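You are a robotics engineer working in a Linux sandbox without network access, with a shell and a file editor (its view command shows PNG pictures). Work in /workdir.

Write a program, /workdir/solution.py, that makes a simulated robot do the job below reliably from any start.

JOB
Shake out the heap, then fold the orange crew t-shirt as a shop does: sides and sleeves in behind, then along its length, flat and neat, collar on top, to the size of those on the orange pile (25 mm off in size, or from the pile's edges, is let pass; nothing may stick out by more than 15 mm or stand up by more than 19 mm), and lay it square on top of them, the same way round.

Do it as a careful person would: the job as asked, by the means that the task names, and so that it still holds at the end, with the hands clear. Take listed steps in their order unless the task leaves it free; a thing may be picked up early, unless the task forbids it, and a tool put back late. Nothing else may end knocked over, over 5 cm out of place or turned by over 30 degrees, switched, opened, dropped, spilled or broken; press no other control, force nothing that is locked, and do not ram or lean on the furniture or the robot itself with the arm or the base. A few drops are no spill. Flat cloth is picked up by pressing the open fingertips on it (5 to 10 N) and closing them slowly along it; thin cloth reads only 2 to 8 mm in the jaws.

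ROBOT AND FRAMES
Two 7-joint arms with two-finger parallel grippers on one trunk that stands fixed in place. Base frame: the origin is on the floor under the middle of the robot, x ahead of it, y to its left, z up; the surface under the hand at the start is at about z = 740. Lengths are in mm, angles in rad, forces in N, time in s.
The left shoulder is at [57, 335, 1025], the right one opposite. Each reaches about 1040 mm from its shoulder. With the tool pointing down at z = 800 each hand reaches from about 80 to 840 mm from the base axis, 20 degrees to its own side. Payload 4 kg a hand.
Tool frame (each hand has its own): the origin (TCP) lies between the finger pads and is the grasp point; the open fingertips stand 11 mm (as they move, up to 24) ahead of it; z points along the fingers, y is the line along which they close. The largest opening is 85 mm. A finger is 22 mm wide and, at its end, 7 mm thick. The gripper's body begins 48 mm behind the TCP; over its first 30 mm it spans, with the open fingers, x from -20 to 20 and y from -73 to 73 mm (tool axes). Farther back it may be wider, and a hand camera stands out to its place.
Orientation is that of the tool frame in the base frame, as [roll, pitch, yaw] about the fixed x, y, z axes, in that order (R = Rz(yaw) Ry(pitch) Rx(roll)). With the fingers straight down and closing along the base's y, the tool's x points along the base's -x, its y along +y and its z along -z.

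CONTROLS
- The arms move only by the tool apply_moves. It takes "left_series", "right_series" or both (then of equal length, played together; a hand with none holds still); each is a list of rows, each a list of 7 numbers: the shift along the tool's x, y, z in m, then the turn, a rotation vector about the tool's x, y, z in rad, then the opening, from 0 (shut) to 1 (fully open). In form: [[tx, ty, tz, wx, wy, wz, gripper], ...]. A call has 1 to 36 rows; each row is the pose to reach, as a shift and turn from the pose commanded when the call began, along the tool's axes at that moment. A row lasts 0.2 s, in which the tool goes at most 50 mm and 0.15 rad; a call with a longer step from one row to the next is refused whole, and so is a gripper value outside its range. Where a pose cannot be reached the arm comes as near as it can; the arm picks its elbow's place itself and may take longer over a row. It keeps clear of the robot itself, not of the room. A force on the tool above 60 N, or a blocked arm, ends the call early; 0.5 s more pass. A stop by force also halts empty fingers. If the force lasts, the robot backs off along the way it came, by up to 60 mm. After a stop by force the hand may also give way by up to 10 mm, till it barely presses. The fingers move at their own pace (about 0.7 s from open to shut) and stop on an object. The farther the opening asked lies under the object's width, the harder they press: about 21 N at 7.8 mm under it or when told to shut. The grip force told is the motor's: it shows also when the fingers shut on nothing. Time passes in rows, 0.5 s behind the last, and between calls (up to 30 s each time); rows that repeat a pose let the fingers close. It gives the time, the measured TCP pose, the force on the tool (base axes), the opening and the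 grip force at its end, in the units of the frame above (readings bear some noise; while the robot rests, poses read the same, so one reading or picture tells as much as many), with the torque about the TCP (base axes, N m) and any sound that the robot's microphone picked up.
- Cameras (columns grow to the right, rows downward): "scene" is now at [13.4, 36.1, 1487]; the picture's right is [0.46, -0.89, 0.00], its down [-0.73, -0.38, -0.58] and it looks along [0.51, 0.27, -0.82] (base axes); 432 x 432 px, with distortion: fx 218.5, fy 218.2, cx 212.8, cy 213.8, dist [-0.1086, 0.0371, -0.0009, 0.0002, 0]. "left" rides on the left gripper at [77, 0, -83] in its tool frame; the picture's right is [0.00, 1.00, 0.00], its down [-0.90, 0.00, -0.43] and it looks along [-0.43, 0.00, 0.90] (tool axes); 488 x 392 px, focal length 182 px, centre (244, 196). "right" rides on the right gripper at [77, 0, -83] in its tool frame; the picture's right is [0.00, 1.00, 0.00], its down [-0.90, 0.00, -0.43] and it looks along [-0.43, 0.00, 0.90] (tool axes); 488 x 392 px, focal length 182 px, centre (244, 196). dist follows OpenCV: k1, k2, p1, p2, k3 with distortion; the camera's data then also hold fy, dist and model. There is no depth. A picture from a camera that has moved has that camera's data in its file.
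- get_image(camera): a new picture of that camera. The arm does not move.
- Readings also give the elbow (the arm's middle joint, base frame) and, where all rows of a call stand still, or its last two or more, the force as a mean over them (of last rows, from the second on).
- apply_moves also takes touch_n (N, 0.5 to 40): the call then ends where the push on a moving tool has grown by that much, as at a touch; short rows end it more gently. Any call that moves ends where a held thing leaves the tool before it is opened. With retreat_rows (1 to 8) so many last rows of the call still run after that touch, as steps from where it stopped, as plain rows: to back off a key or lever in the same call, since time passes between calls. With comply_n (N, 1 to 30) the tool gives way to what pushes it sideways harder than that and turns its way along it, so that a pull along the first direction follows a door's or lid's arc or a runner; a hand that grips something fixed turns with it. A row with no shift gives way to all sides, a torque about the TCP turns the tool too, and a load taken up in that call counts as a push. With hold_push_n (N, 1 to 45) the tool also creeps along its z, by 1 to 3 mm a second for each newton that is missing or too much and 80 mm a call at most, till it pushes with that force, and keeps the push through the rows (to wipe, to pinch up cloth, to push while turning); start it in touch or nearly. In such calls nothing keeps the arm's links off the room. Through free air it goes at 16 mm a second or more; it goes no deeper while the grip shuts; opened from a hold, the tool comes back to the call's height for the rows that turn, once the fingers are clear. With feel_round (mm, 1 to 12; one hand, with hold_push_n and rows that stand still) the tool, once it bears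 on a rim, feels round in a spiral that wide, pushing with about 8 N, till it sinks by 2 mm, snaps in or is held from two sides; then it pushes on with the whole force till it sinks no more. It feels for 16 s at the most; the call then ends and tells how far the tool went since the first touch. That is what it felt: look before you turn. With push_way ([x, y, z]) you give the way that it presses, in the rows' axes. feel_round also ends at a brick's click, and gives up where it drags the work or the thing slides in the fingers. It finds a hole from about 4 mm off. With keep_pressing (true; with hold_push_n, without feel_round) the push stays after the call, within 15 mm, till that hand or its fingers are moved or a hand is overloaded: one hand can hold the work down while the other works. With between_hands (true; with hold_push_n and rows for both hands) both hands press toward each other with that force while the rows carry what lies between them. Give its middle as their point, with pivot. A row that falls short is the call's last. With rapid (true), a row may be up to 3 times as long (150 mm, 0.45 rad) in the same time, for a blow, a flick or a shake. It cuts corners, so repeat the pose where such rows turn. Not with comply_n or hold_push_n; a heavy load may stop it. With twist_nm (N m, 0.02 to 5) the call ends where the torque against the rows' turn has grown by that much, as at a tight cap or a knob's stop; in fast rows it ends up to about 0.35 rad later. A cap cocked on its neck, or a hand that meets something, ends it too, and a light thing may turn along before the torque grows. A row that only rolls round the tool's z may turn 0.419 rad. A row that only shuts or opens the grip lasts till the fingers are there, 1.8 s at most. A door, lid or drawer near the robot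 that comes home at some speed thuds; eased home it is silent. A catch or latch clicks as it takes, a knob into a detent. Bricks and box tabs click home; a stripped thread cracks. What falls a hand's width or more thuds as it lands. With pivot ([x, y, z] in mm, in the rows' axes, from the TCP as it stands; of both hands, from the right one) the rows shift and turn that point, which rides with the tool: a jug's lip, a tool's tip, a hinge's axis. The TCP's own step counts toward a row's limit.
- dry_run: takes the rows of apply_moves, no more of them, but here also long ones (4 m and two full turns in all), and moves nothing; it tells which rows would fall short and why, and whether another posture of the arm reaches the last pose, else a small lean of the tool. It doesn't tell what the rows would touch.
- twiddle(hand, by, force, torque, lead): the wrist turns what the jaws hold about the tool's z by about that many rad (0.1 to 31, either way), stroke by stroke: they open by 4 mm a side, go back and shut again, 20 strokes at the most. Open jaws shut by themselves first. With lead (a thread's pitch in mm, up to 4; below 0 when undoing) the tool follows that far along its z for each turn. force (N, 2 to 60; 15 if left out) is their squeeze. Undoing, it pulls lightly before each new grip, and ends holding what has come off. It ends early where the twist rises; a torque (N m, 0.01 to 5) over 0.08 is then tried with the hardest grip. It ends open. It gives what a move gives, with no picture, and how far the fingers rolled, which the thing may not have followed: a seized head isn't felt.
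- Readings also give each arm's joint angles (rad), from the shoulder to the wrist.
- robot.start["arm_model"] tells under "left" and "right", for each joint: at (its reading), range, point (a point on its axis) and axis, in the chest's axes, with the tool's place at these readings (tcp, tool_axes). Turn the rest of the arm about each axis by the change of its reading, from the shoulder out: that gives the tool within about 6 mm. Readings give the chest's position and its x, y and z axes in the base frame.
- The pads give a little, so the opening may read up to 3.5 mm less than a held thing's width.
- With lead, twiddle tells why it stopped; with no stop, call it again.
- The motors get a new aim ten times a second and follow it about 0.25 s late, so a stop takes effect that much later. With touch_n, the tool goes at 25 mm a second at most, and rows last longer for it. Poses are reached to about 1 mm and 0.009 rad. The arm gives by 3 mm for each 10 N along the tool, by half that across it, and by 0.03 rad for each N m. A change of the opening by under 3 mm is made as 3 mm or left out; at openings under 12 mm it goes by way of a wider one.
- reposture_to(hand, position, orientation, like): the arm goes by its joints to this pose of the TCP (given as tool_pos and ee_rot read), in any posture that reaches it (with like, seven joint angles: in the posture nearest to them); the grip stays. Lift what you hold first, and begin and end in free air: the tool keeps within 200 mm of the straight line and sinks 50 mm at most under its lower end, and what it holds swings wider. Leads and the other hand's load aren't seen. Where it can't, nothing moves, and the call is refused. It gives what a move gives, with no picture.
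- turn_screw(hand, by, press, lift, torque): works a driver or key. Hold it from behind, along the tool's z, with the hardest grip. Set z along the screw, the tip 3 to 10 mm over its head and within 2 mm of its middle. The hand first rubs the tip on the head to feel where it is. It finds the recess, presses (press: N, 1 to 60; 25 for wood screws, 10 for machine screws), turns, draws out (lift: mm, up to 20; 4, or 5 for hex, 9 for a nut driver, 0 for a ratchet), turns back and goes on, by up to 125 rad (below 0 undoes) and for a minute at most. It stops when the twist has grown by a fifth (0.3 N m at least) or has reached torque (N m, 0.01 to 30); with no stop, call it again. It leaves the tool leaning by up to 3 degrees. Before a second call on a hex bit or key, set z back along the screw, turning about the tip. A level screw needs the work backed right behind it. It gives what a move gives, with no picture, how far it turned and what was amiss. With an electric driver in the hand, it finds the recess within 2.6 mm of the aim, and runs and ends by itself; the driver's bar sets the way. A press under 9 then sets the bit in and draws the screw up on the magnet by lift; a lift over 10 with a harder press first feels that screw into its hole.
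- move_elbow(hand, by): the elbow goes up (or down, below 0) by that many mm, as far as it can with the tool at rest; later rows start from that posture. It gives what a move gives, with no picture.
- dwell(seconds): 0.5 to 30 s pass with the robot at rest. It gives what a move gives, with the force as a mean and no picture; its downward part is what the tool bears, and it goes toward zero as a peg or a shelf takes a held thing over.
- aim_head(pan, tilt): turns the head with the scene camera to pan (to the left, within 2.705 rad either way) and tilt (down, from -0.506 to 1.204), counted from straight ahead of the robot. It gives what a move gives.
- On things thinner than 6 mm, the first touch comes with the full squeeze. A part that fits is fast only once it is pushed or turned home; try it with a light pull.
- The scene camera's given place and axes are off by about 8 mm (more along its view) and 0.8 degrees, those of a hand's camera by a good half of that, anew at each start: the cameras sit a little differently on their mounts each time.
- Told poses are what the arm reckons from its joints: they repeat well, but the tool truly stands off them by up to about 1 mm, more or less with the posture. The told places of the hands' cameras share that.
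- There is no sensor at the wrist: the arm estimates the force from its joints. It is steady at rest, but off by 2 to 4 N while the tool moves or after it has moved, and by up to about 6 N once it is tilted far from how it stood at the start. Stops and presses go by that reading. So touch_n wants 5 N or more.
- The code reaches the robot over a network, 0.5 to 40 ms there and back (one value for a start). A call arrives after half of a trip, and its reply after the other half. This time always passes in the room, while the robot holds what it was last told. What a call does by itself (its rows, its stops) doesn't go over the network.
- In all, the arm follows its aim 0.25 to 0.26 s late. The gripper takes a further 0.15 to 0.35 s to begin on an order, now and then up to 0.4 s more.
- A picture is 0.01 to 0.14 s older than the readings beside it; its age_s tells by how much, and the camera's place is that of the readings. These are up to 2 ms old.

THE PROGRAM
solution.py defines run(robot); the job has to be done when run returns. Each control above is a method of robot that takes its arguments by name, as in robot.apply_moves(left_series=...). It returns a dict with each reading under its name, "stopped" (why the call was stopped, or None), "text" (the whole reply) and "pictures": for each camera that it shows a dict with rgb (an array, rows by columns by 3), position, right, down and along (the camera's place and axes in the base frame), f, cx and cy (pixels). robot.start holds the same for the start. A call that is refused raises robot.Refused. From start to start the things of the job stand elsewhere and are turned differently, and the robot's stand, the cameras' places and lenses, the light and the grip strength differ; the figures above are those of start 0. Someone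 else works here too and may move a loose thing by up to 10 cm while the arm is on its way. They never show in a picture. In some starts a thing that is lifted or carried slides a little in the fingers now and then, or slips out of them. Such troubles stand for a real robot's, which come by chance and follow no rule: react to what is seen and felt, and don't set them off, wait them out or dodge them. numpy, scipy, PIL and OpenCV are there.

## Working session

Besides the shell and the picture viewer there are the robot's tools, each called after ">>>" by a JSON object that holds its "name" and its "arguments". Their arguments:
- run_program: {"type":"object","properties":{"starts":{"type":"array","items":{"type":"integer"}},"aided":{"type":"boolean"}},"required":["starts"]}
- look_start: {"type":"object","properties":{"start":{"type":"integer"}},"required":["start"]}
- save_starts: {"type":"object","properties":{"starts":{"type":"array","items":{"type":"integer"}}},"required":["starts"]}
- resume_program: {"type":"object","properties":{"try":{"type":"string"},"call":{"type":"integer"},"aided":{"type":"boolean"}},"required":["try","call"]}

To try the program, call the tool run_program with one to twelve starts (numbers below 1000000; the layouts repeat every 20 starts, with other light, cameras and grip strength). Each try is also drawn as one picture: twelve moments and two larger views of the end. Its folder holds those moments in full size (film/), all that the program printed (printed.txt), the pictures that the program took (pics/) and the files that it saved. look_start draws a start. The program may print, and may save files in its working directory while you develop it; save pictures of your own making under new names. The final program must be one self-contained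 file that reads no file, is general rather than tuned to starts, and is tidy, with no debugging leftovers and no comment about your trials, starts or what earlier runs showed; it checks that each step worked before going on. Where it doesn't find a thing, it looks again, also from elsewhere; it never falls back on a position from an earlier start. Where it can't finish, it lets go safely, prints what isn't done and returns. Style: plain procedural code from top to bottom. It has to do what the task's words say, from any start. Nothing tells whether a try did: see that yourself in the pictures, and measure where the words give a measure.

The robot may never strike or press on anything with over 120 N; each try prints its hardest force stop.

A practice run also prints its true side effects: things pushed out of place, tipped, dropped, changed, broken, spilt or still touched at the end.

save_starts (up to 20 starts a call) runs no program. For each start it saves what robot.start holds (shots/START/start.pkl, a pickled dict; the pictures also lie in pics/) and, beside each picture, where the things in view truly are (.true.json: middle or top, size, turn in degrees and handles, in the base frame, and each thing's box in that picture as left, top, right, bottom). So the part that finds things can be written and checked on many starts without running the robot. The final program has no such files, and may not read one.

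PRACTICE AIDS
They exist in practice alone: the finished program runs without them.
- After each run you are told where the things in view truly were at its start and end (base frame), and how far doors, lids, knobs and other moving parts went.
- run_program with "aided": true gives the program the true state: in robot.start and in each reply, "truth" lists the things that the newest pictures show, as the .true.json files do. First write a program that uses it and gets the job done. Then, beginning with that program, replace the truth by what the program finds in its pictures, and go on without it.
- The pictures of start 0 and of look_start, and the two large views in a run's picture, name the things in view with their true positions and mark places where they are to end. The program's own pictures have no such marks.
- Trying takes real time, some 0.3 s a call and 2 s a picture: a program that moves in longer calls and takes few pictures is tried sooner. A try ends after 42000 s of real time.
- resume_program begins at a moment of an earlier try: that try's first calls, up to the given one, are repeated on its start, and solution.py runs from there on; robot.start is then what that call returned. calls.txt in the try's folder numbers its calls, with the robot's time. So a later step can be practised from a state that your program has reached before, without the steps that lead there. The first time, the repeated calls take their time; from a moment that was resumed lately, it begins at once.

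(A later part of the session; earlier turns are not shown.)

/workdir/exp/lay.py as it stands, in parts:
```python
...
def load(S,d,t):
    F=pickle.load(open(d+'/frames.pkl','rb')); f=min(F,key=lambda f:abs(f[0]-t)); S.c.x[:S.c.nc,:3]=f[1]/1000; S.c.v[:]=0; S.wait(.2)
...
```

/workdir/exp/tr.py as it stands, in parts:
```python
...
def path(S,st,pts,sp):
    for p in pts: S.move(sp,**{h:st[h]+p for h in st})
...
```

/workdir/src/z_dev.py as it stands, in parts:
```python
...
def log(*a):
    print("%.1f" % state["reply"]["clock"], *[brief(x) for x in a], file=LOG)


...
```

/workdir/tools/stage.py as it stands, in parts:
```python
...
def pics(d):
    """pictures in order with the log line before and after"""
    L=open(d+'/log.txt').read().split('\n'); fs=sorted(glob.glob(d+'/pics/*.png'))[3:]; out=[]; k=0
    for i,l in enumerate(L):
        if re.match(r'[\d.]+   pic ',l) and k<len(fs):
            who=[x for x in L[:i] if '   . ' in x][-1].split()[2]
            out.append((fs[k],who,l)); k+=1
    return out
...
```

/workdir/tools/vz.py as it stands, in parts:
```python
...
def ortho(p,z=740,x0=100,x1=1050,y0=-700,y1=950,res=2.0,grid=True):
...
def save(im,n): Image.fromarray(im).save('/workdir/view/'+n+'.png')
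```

```bash
cd /workdir && for k in 160 161 163 164 169; do echo "== $k"; grep -A5 " packet " runs/014_start$k/log.txt | grep press_and | sed 's/q\[[^]]*\]//g' | cut -c1-200; done; python3 - <<'E'
import sys,re; sys.path[:0]=['tools']
import numpy as np, cv2, vz
from stage import pics
ims=[]
for k in (160,161,162,163,164,166,167,168,169):
    d=f'runs/014_start{k}'; f=[f for f,w,l in pics(d) if 'above<lift' in w][0]
    t=open(d+'/log.txt').read().split(' packet ')[1]; m=re.search(r'pinch \{left=\[(.*?),(.*?)\] right=\[(.*?),(.*?)\]',t); v=list(map(float,m.groups()))
    cx,cy=(v[0]+v[2])/2,(v[1]+v[3])/2; res=.6
    im=vz.ortho(vz.load(f),756,cx-110,cx+70,cy-180,cy+180,res,False).copy()
    g=cv2.cvtColor(im,cv2.COLOR_RGB2GRAY).astype(np.float32); g=np.clip((g-cv2.GaussianBlur(g,(0,0),25))*4+128,0,255).astype(np.uint8); im=cv2.cvtColor(g,cv2.COLOR_GRAY2RGB)
    for x,y in (v[:2],v[2:]): cv2.circle(im,(int((cy+180-y)/res),int((cx+70-x)/res)),4,(255,0,0),-1)
    cv2.putText(im,str(k),(5,15),0,.6,(255,255,0)); ims.append(im[:298,:598])
vz.save(np.vstack([np.hstack(ims[i:i+3]) for i in (0,3,6)]),'p1')
E
```

```text
== 160
124.5   . press_and_shut<pinch 10 | l [583,300,765] F[-1, -1, 6] w64.8 lag6  | r [617,80,765] F[2, 0, 4] w64.0 lag5   t7316
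126.7   . press_and_shut<pinch 2 | l [582,301,770] F[-4, -3, 12] w8.0 lag5  | r [618,79,772] F[0, 0, 8] w7.2 lag7   t7591
128.0   . press_and_shut<pinch 4 | l [581,301,791] F[0, -2, 0] w7.7 lag4  | r [618,78,791] F[0, 0, 1] w7.2 lag5   t7789
== 161
130.4   . press_and_shut<pinch 10 | l [582,256,765] F[0, 0, 5] w65.1 lag3  | r [626,26,765] F[-2, 4, 2] w64.5 lag4   t7862
132.3   . press_and_shut<pinch 2 | l [583,256,772] F[0, 1, 11] w7.5 lag6  | r [627,25,768] F[0, 0, 2] w4.8 lag4   t8028
133.6   . press_and_shut<pinch 4 | l [581,257,791] F[0, 0, 0] w6.9 lag1  | r [626,25,791] F[0, 4, -1] w4.8 lag4   t8133
== 163
124.2   . press_and_shut<pinch 10 | l [578,299,765] F[-1, 0, 5] w64.3 lag2  | r [621,56,765] F[-1, 3, 3] w64.3 lag4   t7217
125.6   . press_and_shut<pinch 2 | l [581,300,772] F[1, -1, 8] w7.7 lag6  | r [621,55,768] F[-1, 2, 2] w4.5 lag4   t7379
127.7   . press_and_shut<pinch 4 | l [578,301,791] F[-2, 0, -3] w6.7 lag1  | r [622,55,792] F[0, 3, 0] w4.0 lag3   t7669
== 164
125.7   . press_and_shut<pinch 10 | l [587,298,765] F[1, 0, 4] w64.2 lag2  | r [627,46,765] F[1, 1, 4] w64.2 lag4   t7551
127.6   . press_and_shut<pinch 2 | l [586,299,770] F[-1, -2, 7] w9.5 lag4  | r [627,45,768] F[0, 0, 2] w3.0 lag4   t7795
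129.0   . press_and_shut<pinch 4 | l [586,299,792] F[0, 1, -1] w7.2 lag1  | r [628,45,791] F[0, 1, 0] w2.7 lag4   t7916
== 169
181.3   . press_and_shut<pinch 10 | l [527,363,764] F[1, 0, 6] w65.7 lag2  | r [584,128,765] F[1, 0, 5] w64.8 lag2   t10062
183.1   . press_and_shut<pinch 2 | l [527,362,771] F[-2, -1, 8] w7.6 lag4  | r [585,126,766] F[1, 0, 2] w1.5 lag1   t10129
184.5   . press_and_shut<pinch 4 | l [526,363,791] F[0, -1, -2] w6.9 lag1  | r [586,127,790] F[1, 1, 1] w1.5 lag1   t10187
```

View /workdir/view/p1.png

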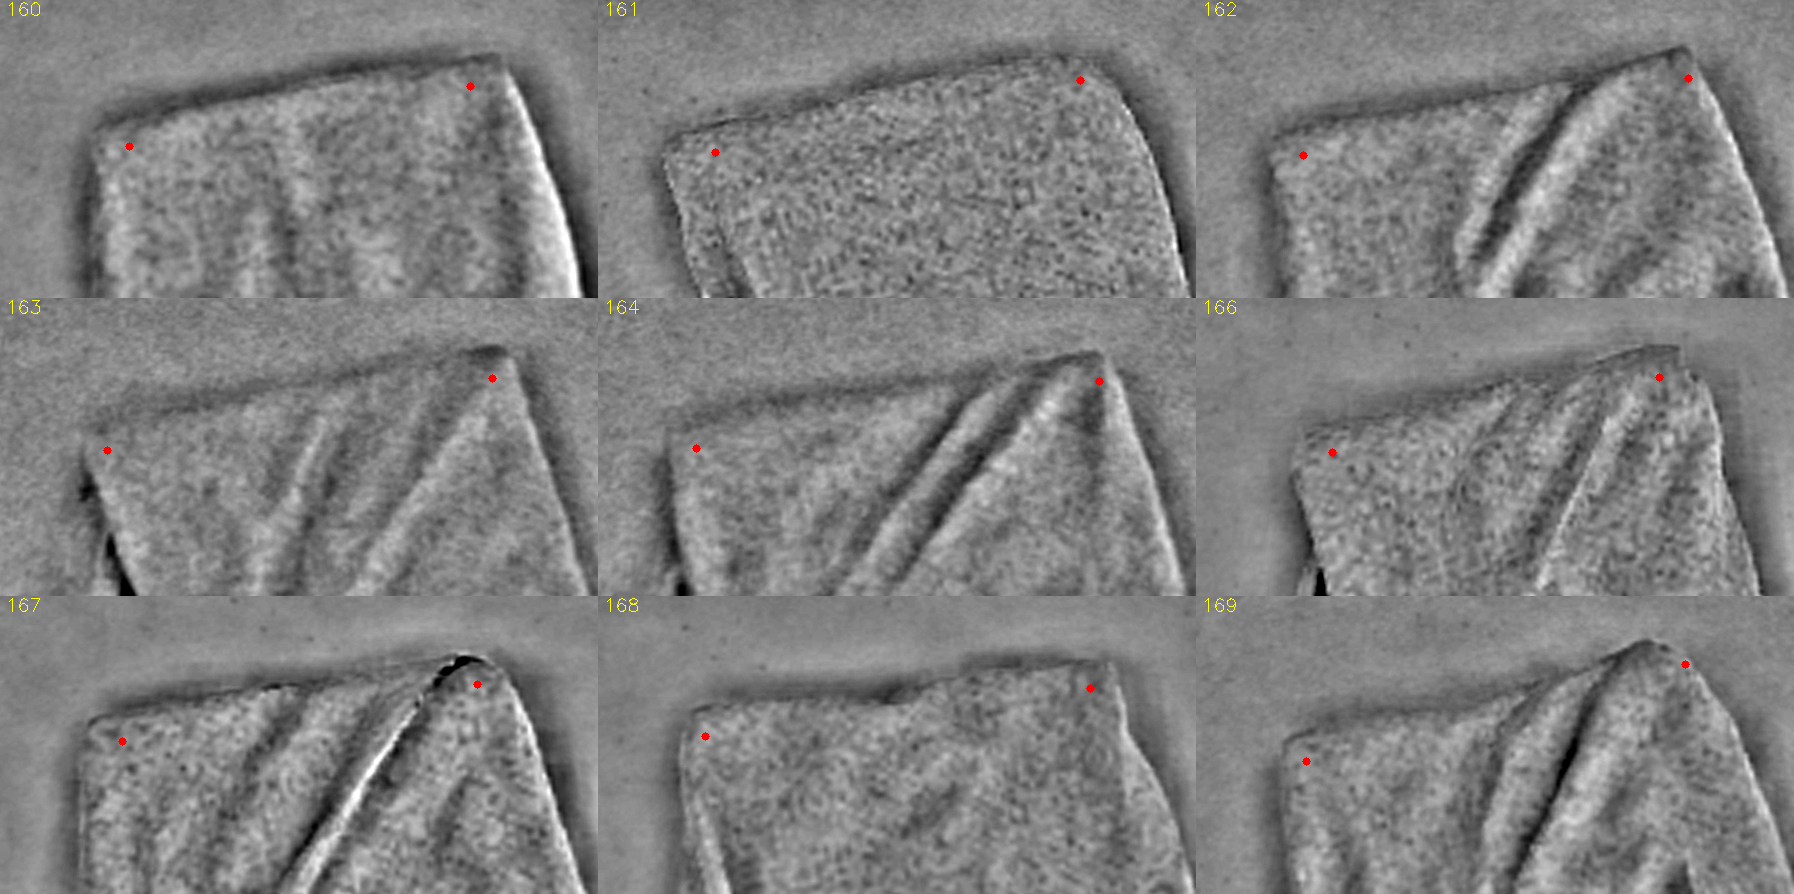

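```bash
cd /workdir; wc -l src/*.py; cat src/a_head.py src/b_motion.py
```

```text
  130 src/a_head.py
  117 src/b_motion.py
  202 src/c_vision.py
  140 src/d_fit.py
  247 src/e_steps.py
  209 src/f_fold.py
   85 src/g_run.py
   75 src/z_dev.py
 1205 total
"""Shake out the heaped t-shirt, fold it as a shop does and lay it on the pile."""

import cv2
import numpy as np
from scipy.ndimage import gaussian_filter1d
from scipy.spatial import cKDTree
from scipy.spatial.transform import Rotation

HANDS = ("left", "right")
OTHER = {"left": "right", "right": "left"}
SIDE = {"left": 1.0, "right": -1.0}
SHOULDER = {"left": np.array([57.0, 335.0, 1025.0]), "right": np.array([57.0, -335.0, 1025.0])}
HAND_LENGTH = 310.0  # from the wrist to the tool's origin
CAMERA_ON_HAND = np.array([77.0, 0.0, -83.0])
JAWS = 85.0
TABLE = 740.0
TABLE_EDGE = 245.0
UP = np.array([0.0, 0.0, 1.0])

state = {}  # the robot, its last reply, each hand's commanded pose, and the pile


class Setback(Exception):
    """A step did not work, so that the shirt has to be looked at afresh."""


# ---------------------------------------------------------------- geometry

def unit(vector):
    vector = np.asarray(vector, float)
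    return vector / max(np.linalg.norm(vector), 1e-9)


def heading(angle):
    return np.array([np.cos(angle), np.sin(angle)])


def angle_of(vector):
    return float(np.arctan2(vector[1], vector[0]))


def wrapped(angle):
    return (angle + np.pi) % (2 * np.pi) - np.pi


def distance(a, b):
    return float(np.linalg.norm(np.subtract(a, b)))


def at_height(spots, z):
    spots = np.asarray(spots, float)[..., :2]
    return np.concatenate([spots, np.full(spots.shape[:-1] + (1,), z)], -1)


def turned(points, angle):
    c, s = np.cos(angle), np.sin(angle)
    return np.asarray(points, float) @ np.array([[c, s], [-s, c]])


def placed(frame, points):
    """Table places of points given in a flat frame."""
    return turned(points, frame["angle"]) + frame["origin"]


def mirrored(point, line):
    along = unit(line[1] - line[0])
    return 2 * (line[0] + (point - line[0]) @ along * along) - point


def unplaced(frame, points):
    return turned(np.asarray(points, float) - frame["origin"], -frame["angle"])


def rotation(vector):
    return Rotation.from_rotvec(vector).as_matrix()


def turn_between(first, second):
    return Rotation.from_matrix(first.T @ second).as_rotvec()


def azimuth(hand, point):
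    return angle_of(np.asarray(point[:2]) - SHOULDER[hand][:2])


def pointing(yaw, lean=0.0, toward=None):
    """Fingers down with the tool's x at yaw, then leant toward a bearing (by default the yaw)."""
    toward = yaw if toward is None else toward
    upright = rotation(yaw * UP) @ np.diag([1.0, -1.0, -1.0])
    return rotation(lean * np.array([np.sin(toward), -np.cos(toward), 0.0])) @ upright


def tilt_and_yaw(axes):
    """An orientation as the turn that leans it from upright, and its yaw."""
    tilt = unit(np.cross(axes[:, 2], UP)) * np.arccos(np.clip(-axes[2, 2], -1, 1))
    return tilt, angle_of((rotation(-tilt) @ axes)[:, 0])


def wrist_span(hand, point, axes):
    return distance(point - HAND_LENGTH * axes[:, 2], SHOULDER[hand])


def in_air(hand, point, yaw=None):
    """A pose in free air, leaning away from the shoulder as far as the reach asks."""
    point, away = np.asarray(point, float), azimuth(hand, point)
    choices = [pointing(away if yaw is None else yaw, lean, away) for lean in np.arange(0, 1.56, 0.03)]
    return {"at": point, "axes": min(choices, key=lambda axes: max(wrist_span(hand, point, axes), 630.0))}


def tips_ahead(width):
    """How far the fingertips stand ahead of the tool's origin at an opening."""
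    return 11 + 55 * (np.sqrt(1 - (0.652 - (JAWS - width) / 114) ** 2) - 0.758)


def table_axes(hand, spot, yaw=None, least=0.0):
    """An orientation with both fingertips level that reaches the spot, its yaw near the one asked."""
    away = azimuth(hand, spot)
    off = 0.0 if yaw is None else wrapped(2 * (yaw - away)) / 2
    choices = [pointing(away + share * off, lean) for share in np.linspace(1, 0, 11) for lean in np.arange(least, 1.07, 0.02)]
    return min(choices, key=lambda axes: max(wrist_span(hand, tips_on(spot, TABLE, axes)["at"], axes), 712.0))


def within_reach(hand, spots, reach=975.0):
    spots = np.asarray(spots)
    return (np.linalg.norm(spots - SHOULDER[hand][:2], axis=-1) < reach) & (spots[..., 0] > TABLE_EDGE + 5)


def tips_on(spot, z, axes, width=5.0):
    """The pose in which the lowest edge of the fingertips is at height z over the spot."""
    return {"at": at_height(spot, z + 11 * abs(axes[2, 0])) - tips_ahead(width) * axes[:, 2], "axes": axes}


# ---------------------------------------------------------------- motion

def measured(hand):
    reply = state["reply"]
    return {"at": np.array(reply[hand + "_tool_pos"], float),
            "axes": Rotation.from_euler("xyz", reply[hand + "_ee_rot"]).as_matrix()}


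def lag(hand, pose):
    """How far the hand is from a pose, in mm; a radian counts as 150 mm."""
    now = measured(hand)
    return max(distance(now["at"], pose["at"]), 150 * np.linalg.norm(turn_between(now["axes"], pose["axes"])))


def note(reply):
    """Keep a reply; a hand that is not where it was sent goes on from where it is."""
    state["reply"] = reply
    for hand in HANDS:
        if lag(hand, state[hand]) > 8:
            state[hand].update(measured(hand))


def waypoints(legs, speed):
    """Cut legs into rows. A leg names, for either hand, a new place, axes or opening."""
    hands = [hand for hand in HANDS if any(hand in leg for leg in legs)]
    rows = {hand: [dict(state[hand])] for hand in hands}
    for leg in legs:
        starts = {hand: rows[hand][-1] for hand in hands}
        ends = {hand: {**starts[hand], **leg.get(hand, {})} for hand in hands}
        turns = {hand: turn_between(starts[hand]["axes"], ends[hand]["axes"]) for hand in hands}
        way = max(distance(starts[hand]["at"], ends[hand]["at"]) for hand in hands)
        turn = max(np.linalg.norm(turns[hand]) for hand in hands)
        count = int(np.ceil(max(leg.get("rows", 1), way / (0.2 * leg.get("speed", speed)), turn / 0.3)))
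        for hand in hands:
            start, end = starts[hand], ends[hand]
            rows[hand] += [{"at": start["at"] + share * (end["at"] - start["at"]),
                            "axes": start["axes"] @ rotation(share * turns[hand]),
                            "open": start["open"] + share * (end["open"] - start["open"])}
                           for share in np.arange(1, count + 1) / count]
    return {hand: rows[hand][1:] for hand in hands}


def play(rows, **options):
    """Send one call's rows."""
    series = {}
    for hand, poses in rows.items():
        at, axes = state[hand]["at"], state[hand]["axes"]
        series[hand + "_series"] = [[*(axes.T @ (pose["at"] - at) / 1000).tolist(),
                                     *turn_between(axes, pose["axes"]).tolist(),
                                     float(np.clip(pose["open"] / JAWS, 0, 1))] for pose in poses]
    try:
        reply = state["robot"].apply_moves(**series, **options)
    except state["robot"].Refused as refusal:  # DEV
        log("REFUSED", refusal)  # DEV
        reply, options = state["robot"].dwell(seconds=0.5), {}  # DEV
    except state["robot"].Refused:
        reply, options = state["robot"].dwell(seconds=0.5), {}
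    for hand, poses in rows.items():
        state[hand] = dict(poses[-1])
    note(reply)
    trace(rows, reply)  # DEV
    if reply["stopped"] or not options.get("rapid"):
        for hand in rows:
            state[hand].update(measured(hand))
    if reply["stopped"] and "touch_n" not in options:
        raise Setback("a move was stopped: %s" % reply["stopped"])


def move(*legs, speed=450.0):
    """Run legs in calls of a few seconds each, and make sure that the hands arrive."""
    rows = waypoints(legs, speed)
    count = len(next(iter(rows.values())))
    for part in np.array_split(np.arange(count), int(np.ceil(count / 15))):
        play({hand: [poses[row] for row in part] for hand, poses in rows.items()}, rapid=True)
        goals = {hand: poses[part[-1]] for hand, poses in rows.items()}
        if max(lag(hand, goals[hand]) for hand in goals) > 10:
            play({hand: poses[:36] for hand, poses in waypoints([goals, {}], 250.0).items()}, rapid=True)
        if max(lag(hand, goals[hand]) for hand in goals) > 40:
            raise Setback("a hand could not get to its place")


def repose(hand, pose):
    """Take the arm to a pose by its joints, with the elbow up and the wrist untwisted."""
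    easy = [-SIDE[hand] * azimuth(hand, pose["at"]), 0.3, 0.0, 1.3, 0.0, 1.1, 0.0]
    try:
        note(state["robot"].reposture_to(hand=hand, position=pose["at"].tolist(), like=easy,
                                         orientation=Rotation.from_matrix(pose["axes"]).as_euler("xyz").tolist()))
    except state["robot"].Refused as refusal:  # DEV
        log("REFUSED", refusal)  # DEV
    except state["robot"].Refused:
        pass
    state[hand].update(measured(hand))
    log("repose", hand, state["reply"][hand + "_joint angles"], state[hand]["at"])  # DEV


def untwist(hand):
    """Bring back an arm that has wound itself toward the end of a joint's range."""
    joints = state["reply"][hand + "_joint angles"]
    if abs(joints[2]) > 1.3 or abs(joints[4]) > 1.7:
        repose(hand, state[hand])


def shifted(hands, shift):
    return {hand: {"at": state[hand]["at"] + shift} for hand in hands}


def holds(hand):
    return state[hand]["open"] == 0 and state["reply"][hand + "_gripper_width"] > 1.0


def carry(hands, *legs, speed=450.0):
    """Move, and make sure that these hands still hold the cloth."""
    move(*legs, speed=speed)
    if not all(holds(hand) for hand in hands):
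        raise Setback("the cloth slipped from the fingers")
```

```bash
cd /workdir; cat src/c_vision.py src/d_fit.py
```

```text
# ---------------------------------------------------------------- pictures

CELL = 3.0
GRID = np.stack(np.meshgrid(np.arange(150, 1050, CELL), np.arange(-620, 840, CELL), indexing="ij"), -1)
ORANGE = 0.19


def snap(camera):
    """A picture, with how orange each pixel is and which pixels the hand's open fingers leave free."""
    reply = state["robot"].get_image(camera=camera)
    trace_truth(camera, reply)  # DEV
    picture = prepared(reply["pictures"][camera], camera)
    return {**picture, **state["head"]} if camera == "scene" else picture


def prepared(picture, camera):
    colour = cv2.GaussianBlur(picture["rgb"].astype(np.float32), (0, 0), 0.6)
    rows, columns = np.indices(colour.shape[:2])
    below, aside = rows - picture["cy"], np.abs(columns - picture["cx"])
    free = (below < 22 + 0.4 * np.maximum(aside - 115, 0)) | ((aside < 48) & (below < 105)) | (camera == "scene")
    return {**picture, "free": free.astype(np.float32), "shade": np.log(colour[..., 0] + 10),
            "orange": (colour[..., 0] - colour[..., 2]) / (colour.sum(-1) + 20)}


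def pixels(picture, points):
    """Columns and rows at which points appear; off the picture for those that do not."""
    ray = np.asarray(points, float) - picture["position"]
    depth = np.maximum(ray @ picture["along"], 1.0)
    x, y = ray @ picture["right"] / depth, ray @ picture["down"] / depth
    r2 = x * x + y * y
    k1, k2, p1, p2, k3 = picture["dist"] if picture.get("dist") is not None else np.zeros(5)
    gain = 1 + k1 * r2 + k2 * r2 ** 2 + k3 * r2 ** 3
    column = picture["cx"] + picture["f"] * (x * gain + 2 * p1 * x * y + p2 * (r2 + 2 * x * x))
    row = picture["cy"] + picture.get("fy", picture["f"]) * (y * gain + p1 * (r2 + 2 * y * y) + 2 * p2 * x * y)
    return [np.where((depth < 20) | (r2 > 3.5), -9, value).astype(np.float32) for value in (column, row)]


def orange_at(pictures, points):
    """How orange a grid of points looks in the first picture that shows each; zero where none does."""
    orange = np.zeros(points.shape[:2], np.float32)
    for picture in reversed(pictures):
        place = pixels(picture, points)
        shown = cv2.remap(picture["free"], *place, cv2.INTER_LINEAR) > 0.99
        orange = np.where(shown, cv2.remap(picture["orange"], *place, cv2.INTER_LINEAR), orange)
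    return orange


def patches(orange, places, smallest):
    """The orange patches of a grid: outline, area, middle and the places of the lettering on each."""
    cell = distance(places[0, 0], places[0, 1])
    level = max(ORANGE, 0.5 * np.median(orange[orange > ORANGE])) if np.any(orange > ORANGE) else ORANGE
    mask = cv2.morphologyEx((orange > level).astype(np.uint8), cv2.MORPH_OPEN, np.ones((3, 3), np.uint8))
    found = []
    for contour in cv2.findContours(mask, cv2.RETR_EXTERNAL, cv2.CHAIN_APPROX_NONE)[0]:
        filled = cv2.fillPoly(np.zeros_like(mask), [contour], 1)
        if filled.sum() * cell ** 2 > smallest:
            inner = cv2.erode(filled, np.ones((9, 9), np.uint8)) > 0
            pale = inner & (orange < 0.8 * np.median(orange[filled > 0]))
            found.append({"outline": places[contour[:, 0, 1], contour[:, 0, 0]], "area": filled.sum() * cell ** 2,
                          "middle": places[filled > 0].mean(0), "lettering": places[pale]})
    return found


def shirt_in(pictures, z=TABLE + 4):
    """The shirt as it lies on the table, told apart from the pile."""
    orange = orange_at(pictures, at_height(GRID, z))
    orange[np.all(np.abs(unplaced(state["pile"], GRID)) < state["pile"]["size"] / 2 + [35, 25], -1)] = 0
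    found = [patch for patch in patches(orange, GRID, 4000) if patch["outline"][:, 1].max() > state["pile"]["origin"][1] + 100]
    if not found:
        raise Setback("the shirt is not to be seen on the table")
    return max(found, key=lambda patch: patch["area"])


def hanging_in(picture, below, across):
    """The cloth that hangs in the upright plane through a point, as (offset along across, height)."""
    places = np.stack(np.meshgrid(np.arange(-520, 520, 4.0), np.arange(TABLE - 120, below[2] + 40, 4.0), indexing="ij"), -1)
    points = at_height(below, 0) + places[..., :1] * at_height(across, 0) + places[..., 1:] * UP
    orange = orange_at([picture], points)
    ray = points - picture["position"]
    for z in (TABLE, state["pile"]["top"]):
        behind = picture["position"][:2] + ray[..., :2] * (z - picture["position"][2]) / np.minimum(ray[..., 2:], -1)
        orange[np.all(np.abs(unplaced(state["pile"], behind)) < state["pile"]["size"] / 2 + 32, -1)] = 0
    found = [patch for patch in patches(orange, places, 9000) if patch["outline"][:, 1].max() > below[2] - 300]
    if not found:
        raise Setback("no cloth hangs from the hands")
    return max(found, key=lambda patch: patch["area"])


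def rectangle_of(outline):
    """The frame of an oblong patch: its middle, the bearing of its long side and its size."""
    corners = cv2.boxPoints(cv2.minAreaRect(outline.astype(np.float32))).astype(float)
    long_side = max(corners[1] - corners[0], corners[2] - corners[1], key=np.linalg.norm)
    frame = {"origin": corners.mean(0), "angle": wrapped(2 * angle_of(long_side)) / 2}
    for _ in range(3):
        local = unplaced(frame, outline)
        half = np.ptp(local, axis=0) / 2
        sides = [np.polyfit(*local[(np.abs(local[:, 0]) < 0.7 * half[0]) & (s * local[:, 1] > 0)].T, 1) for s in (-1, 1)]
        frame = {"origin": placed(frame, [(local[:, 0].min() + local[:, 0].max()) / 2, (sides[0][1] + sides[1][1]) / 2]),
                 "angle": frame["angle"] + (sides[0][0] + sides[1][0]) / 2}
    return {**frame, "size": np.array([2 * half[0], sides[1][1] - sides[0][1]])}


def tip_of(outline, direction, inset):
    """A place to pinch, just inside the outline's farthest point in a direction."""
    tip = outline[np.argmax(outline @ direction)]
    near = outline[np.linalg.norm(outline - tip, axis=1) < 50]
    return tip - inset * unit(unit(tip - near.mean(0)) + 0.5 * np.asarray(direction))


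def behind_arms(picture, points):
    """Which of these points an arm may hide from the head's camera."""
    links = []
    for hand in HANDS:
        pose = measured(hand)
        joints = [SHOULDER[hand], state["reply"][hand + "_elbow"],
                  *(pose["at"] + pose["axes"] @ point for point in ([0, 0, -HAND_LENGTH], [40, 0, -170], [25, 0, -70]))]
        links += [np.linspace(first, second, 14) for first, second in zip(joints, joints[1:])]
    arms, rays = np.vstack(links) - picture["position"], points - picture["position"]
    along = rays @ arms.T / np.linalg.norm(rays, axis=1, keepdims=True)
    return ((arms ** 2).sum(1) - along ** 2).min(1) < 66 ** 2


def edge_gaps(picture, points, normals, z, reach):
    """How far out along each normal the cloth's edge lies from each point; NaN where none shows."""
    steps = np.arange(-reach, reach + 1, 2.0)
    orange = orange_at([picture], at_height(points[:, None] + steps[:, None] * normals[:, None], z))
    level = 0.5 * np.median(orange[orange > ORANGE]) if np.any(orange > ORANGE) else ORANGE
    ends = (orange[:, :-1] > level) & (orange[:, 1:] <= level)
    last = ends.shape[1] - 1 - ends[:, ::-1].argmax(1)
    inside, outside = (orange[np.arange(len(points)), last + step] for step in (0, 1))
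    shown = ends.any(1) & ~behind_arms(picture, at_height(points + steps[last, None] * normals, z))
    return np.where(shown, steps[last] + 2 * (inside - level) / np.maximum(inside - outside, 1e-6), np.nan)


def line_near(places, values, spread):
    """Value and slope at zero of the line through the values near there; some are NaN and some are stray."""
    places, values = places[np.isfinite(values)], values[np.isfinite(values)]
    near = np.exp(-0.5 * (places / spread) ** 2)
    if near.sum() < 3:
        return np.zeros(2)
    rows = np.c_[np.ones(len(places)), places / spread]
    line = np.array([np.median(values[near > 0.5 * near.max()]), 0.0])
    for width in (20, 12, 8, 6):
        weighted = rows.T * near / (1 + ((values - rows @ line) / width) ** 2)
        line = np.linalg.solve(weighted @ rows + np.diag([0, 0.5]), weighted @ values)
    return line / [1, spread]


def adjust_head_camera(shirt):
    """Correct the head camera's place, so that it sees the shirt's outline where the hand's camera does."""
    picture = snap("scene")
    rim, normals = resample(shirt["outline"], 10)
    gaps = edge_gaps(picture, rim, normals, TABLE + 4, 36)
    rim, normals, gaps = (values[np.isfinite(gaps)] for values in (rim, normals, gaps))
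    rays = at_height(rim + gaps[:, None] * normals, TABLE + 4) - picture["position"]

    def misses(change):
        place, ways = picture["position"] + 8 * change[:3], rays @ rotation(0.012 * change[3:]).T
        hits = place + ways * (TABLE + 4 - place[2]) / ways[:, 2:]
        return ((hits[:, :2] - rim) * normals).sum(1)

    effects = np.stack([misses(step) - misses(np.zeros(6)) for step in np.eye(6)], 1)
    change = np.zeros(6)
    for width in (20, 12, 8, 6, 4, 4, 3, 3):
        weighted = effects.T / (1 + (misses(change) / width) ** 2) ** 2
        change -= np.linalg.solve(weighted @ effects + 30 * np.eye(6), weighted @ misses(change) + 30 * change)
    log("head", change, len(gaps), np.mean(np.abs(misses(change)) < 3))  # DEV
    state["head"] = {"position": picture["position"] + 8 * change[:3],
                     **{axis: rotation(0.012 * change[3:]) @ picture[axis] for axis in ("right", "down", "along")}}


def faint_line(picture, frame, start, along, across, reach, marks):
    """How far across from a start a faint line on the cloth lies; marks pairs offsets from it with their brightness."""
    offsets, lengths = np.arange(-reach - 10, reach + 11.0), np.linspace(0, 1, 45)
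    responses = []
    for slope in np.arange(-14, 15, 2):
        local = start + lengths[:, None, None] * (along + slope * np.array(across)) + offsets[:, None] * across
        shade = cv2.remap(picture["shade"], *pixels(picture, at_height(placed(frame, local), TABLE + 8)), cv2.INTER_LINEAR)
        response = sum(weight * np.roll(gaussian_filter1d(shade, 1.5, axis=1), -offset, axis=1) for offset, weight in marks)
        responses.append(np.sort(response, axis=0)[8:-8].mean(0)[10:-10])
    log("faint", np.max(responses) * 100, np.max(responses) / np.std(responses))  # DEV
    return np.max(responses, axis=0).argmax() - reach


def heights_at(pictures, places, levels):
    """The height of the cloth over a grid of places: the level at which two pictures, side by side, show the same grain.

    Where they match at no level, the lowest is given.
    """
    def blurred(image, width):
        return cv2.GaussianBlur(image, (0, 0), width)

    grains = [picture["shade"] - gaussian_filter1d(picture["shade"], 2, axis=1) for picture in pictures]
    grains = [grain / np.sqrt(blurred(grain ** 2, 2.5) + 2e-5) for grain in grains]
    likeness = []
    for z in levels:
        a, b = (cv2.remap(grain, *pixels(picture, at_height(places, z)), cv2.INTER_CUBIC) for grain, picture in zip(grains, pictures))
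        likeness.append(blurred(a * b, 5) / np.sqrt(blurred(a * a, 5) * blurred(b * b, 5) + 1e-9))
    best = np.where(np.max(likeness, axis=0) > 0.45, np.argmax(likeness, axis=0), 0).astype(np.uint8)
    return blurred(levels[cv2.medianBlur(best, 9)], 2)


# ---------------------------------------------------------------- the shirt's pattern

# Half the outline of the shirt lying flat, as (across from the middle, up from the hem).
HALF_PATTERN = np.array([(0, 656), (25, 657), (50, 662), (75, 673), (140, 641), (210, 616), (371, 515),
                         (298, 391), (250, 398), (243, 0), (0, 0)], float)
PATTERN = np.vstack([HALF_PATTERN[::-1], HALF_PATTERN[1:-1] * [-1, 1]])
HALF_WIDTH, LENGTH, LETTERING = 243.0, 673.0, 457.0


def resample(polygon, step, smooth=7.0):
    """Evenly spaced points round a closed polygon, and their outward normals."""
    closed = np.vstack([polygon, polygon[:1]]).astype(float)
    along = np.r_[0, np.cumsum(np.linalg.norm(np.diff(closed, axis=0), axis=1))]
    marks = np.linspace(0, along[-1], max(int(along[-1] / step), 8), endpoint=False)
    points = np.stack([np.interp(marks, along, closed[:, k]) for k in (0, 1)], 1)
    tangent = gaussian_filter1d(points, smooth / step, axis=0, order=1, mode="wrap")
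    normals = np.sign(cv2.contourArea(points.astype(np.float32), True)) * tangent[:, ::-1] * [1, -1]
    return points, normals / (np.linalg.norm(normals, axis=1, keepdims=True) + 1e-9)


EDGE, EDGE_NORMALS = resample(PATTERN, 10)
EDGE_WEIGHT = np.where(EDGE[:, 1] < 380, 0.55, np.where(np.abs(EDGE[:, 0]) < 90, 2.0, 1.2))


def settle(fit, rim, normals):
    """Slide and turn the pattern onto a rim, noting how well each point of its edge is met."""
    fit, tree = dict(fit), cKDTree(np.hstack([rim, 22 * normals]))
    for width in (24, 18, 14, 12, 10, 10, 10):
        points = placed(fit, EDGE)
        far, i = tree.query(np.hstack([points, 22 * turned(EDGE_NORMALS, fit["angle"])]))
        fit["met"] = np.exp(-0.5 * (far / width) ** 2)
        weight = fit["met"] + 1e-6
        middle = weight @ points / weight.sum()
        arm = points - middle
        rows = np.c_[normals[i], (arm[:, 0] * normals[i, 1] - arm[:, 1] * normals[i, 0]) / 200]
        gap = ((rim[i] - points) * normals[i]).sum(1)
        step = np.linalg.solve(rows.T @ (rows * weight[:, None]) + 0.3 * np.eye(3), rows.T @ (gap * weight))
        fit["origin"] = turned(fit["origin"] - middle, step[2] / 200) + middle + step[:2]
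        fit["angle"] += step[2] / 200
    return fit


def depth_in(polygon, points):
    """How far each point lies inside the polygon; below zero outside."""
    polygon = np.asarray(polygon, np.float32)
    return np.array([cv2.pointPolygonTest(polygon, (float(x), float(y)), True) for x, y in points])


def filling(outline, step):
    low = outline.min(0)
    mask = np.zeros(((outline.max(0) - low) / step).astype(int) + 2, np.uint8)
    cv2.fillPoly(mask, [np.round((outline - low) / step).astype(np.int32)[:, ::-1]], 1)
    return np.argwhere(mask) * step + low


def best_spot(shirt, frame, hand, direction, margin, reach=1005.0):
    """The place that the hand reaches, a margin inside the outline, that lies farthest in a direction of the frame."""
    places = filling(shirt["outline"], CELL)
    places = places[(cKDTree(shirt["outline"]).query(places)[0] > margin) & within_reach(hand, places, reach)]
    if not len(places):
        raise Setback("the shirt is out of reach")
    local = unplaced(frame, places)
    return local[np.argmax(local @ direction)]


def fit_pattern(shirt):
    """The pose of the pattern that explains most of the outline of a partly open shirt."""
    rim, normals = resample(shirt["outline"], 4)
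    guesses = []
    for angle in np.arange(0, 2 * np.pi, 0.07):
        i, j = np.nonzero(turned(EDGE_NORMALS, angle) @ normals[::2].T > 0.94)
        cells = np.round((rim[::2][j] - turned(EDGE - [0, LETTERING], angle)[i]) / 12).astype(int)
        low = cells.min(0)
        votes = np.zeros(cells.max(0) - low + 1, np.float32)
        np.add.at(votes, tuple((cells - low).T), EDGE_WEIGHT[i])
        votes = cv2.GaussianBlur(votes, (0, 0), 0.9)
        best = np.unravel_index(votes.argmax(), votes.shape)
        guesses.append((votes.max(), angle, (best + low) * 12.0 - turned([0, LETTERING], angle)))
    inner = filling(shirt["outline"], 15)
    fits = []
    for _, angle, origin in sorted(guesses, key=lambda guess: -guess[0])[:36]:
        fit = settle({"angle": angle, "origin": origin}, rim, normals)
        spill = np.mean(depth_in(PATTERN, unplaced(fit, inner)) < -15)
        in_band = np.all(np.abs(unplaced(fit, shirt["lettering"]) - [0, LETTERING]) < [110, 40], axis=1)
        fit["ink"] = in_band.sum() * CELL ** 2
        fit["score"] = 10 * fit["met"] @ EDGE_WEIGHT - 2500 * spill + min(fit["ink"] / 8, 150)
        fits.append(fit)
    return max(fits, key=lambda fit: fit["score"])


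def anchored(frame, shirt, direction, level):
    """The frame, tied to the part of the outline that lies beyond a level in one of its directions."""
    rim, normals = resample(unplaced(frame, shirt["outline"]), 8)
    part = rim @ direction > level
    return {**frame, "rim": rim[part], "normals": normals[part]}


def follow(frame, picture):
    """Where an anchored frame has slid to, as the head's camera sees it, and what share of its rim is in place."""
    rim, normals = placed(frame, frame["rim"]), turned(frame["normals"], frame["angle"])
    gaps, middle = edge_gaps(picture, rim, normals, TABLE + 5, 44), rim.mean(0)
    effects = np.c_[normals, (turned(rim - middle, np.pi / 2) * normals).sum(1) / 200]
    step = np.zeros(3)
    for width in (25, 16, 11, 8, 6, 6):
        weight = np.nan_to_num(1 / (1 + ((gaps - effects @ step) / width) ** 2) ** 2)
        step = np.linalg.solve(effects.T * weight @ effects + np.diag([1.5, 1.5, 25]), effects.T * weight @ np.nan_to_num(gaps))
    in_view = max(np.sum(~behind_arms(picture, at_height(rim, TABLE))), 20)
    log("follow", step, weight.sum(), in_view, len(rim))  # DEV
    return {**frame, "origin": turned(frame["origin"] - middle, step[2] / 200) + middle + step[:2],
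            "angle": frame["angle"] + step[2] / 200, "in place": weight.sum() / in_view}


def share_met(fit, across, up):
    """How well the shirt follows the pattern's edge within a range across and a range up."""
    part = (EDGE[:, 0] >= min(across)) & (EDGE[:, 0] <= max(across)) & (EDGE[:, 1] >= up[0]) & (EDGE[:, 1] <= up[1])
    return float(fit["met"][part].mean())


def edges_across(local, side, levels):
    """How far across the outline's left (side 1) or right (-1) edge lies at some levels up."""
    bands = [side * local[np.abs(local[:, 1] - level) < 8, 0] for level in levels]
    if sum(len(band) > 0 for band in bands) < 0.8 * len(bands):
        raise Setback("the shirt has lost its shape")
    return np.interp(levels, *np.transpose([(level, side * band.max()) for level, band in zip(levels, bands) if len(band)]))


def edge_line(local, side, up):
    """Slope and offset of that edge within a range up."""
    levels = np.linspace(*up, 12)
    return np.polyfit(levels, edges_across(local, side, levels), 1)


def edge_at(local, across, sense):
    """How far up (sense 1) or down (-1) the outline reaches at a place across."""
    near = local[np.abs(local[:, 0] - across) < 12, 1]
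    if not len(near):
        raise Setback("the shirt has lost its shape")
    return sense * np.max(sense * near)
```

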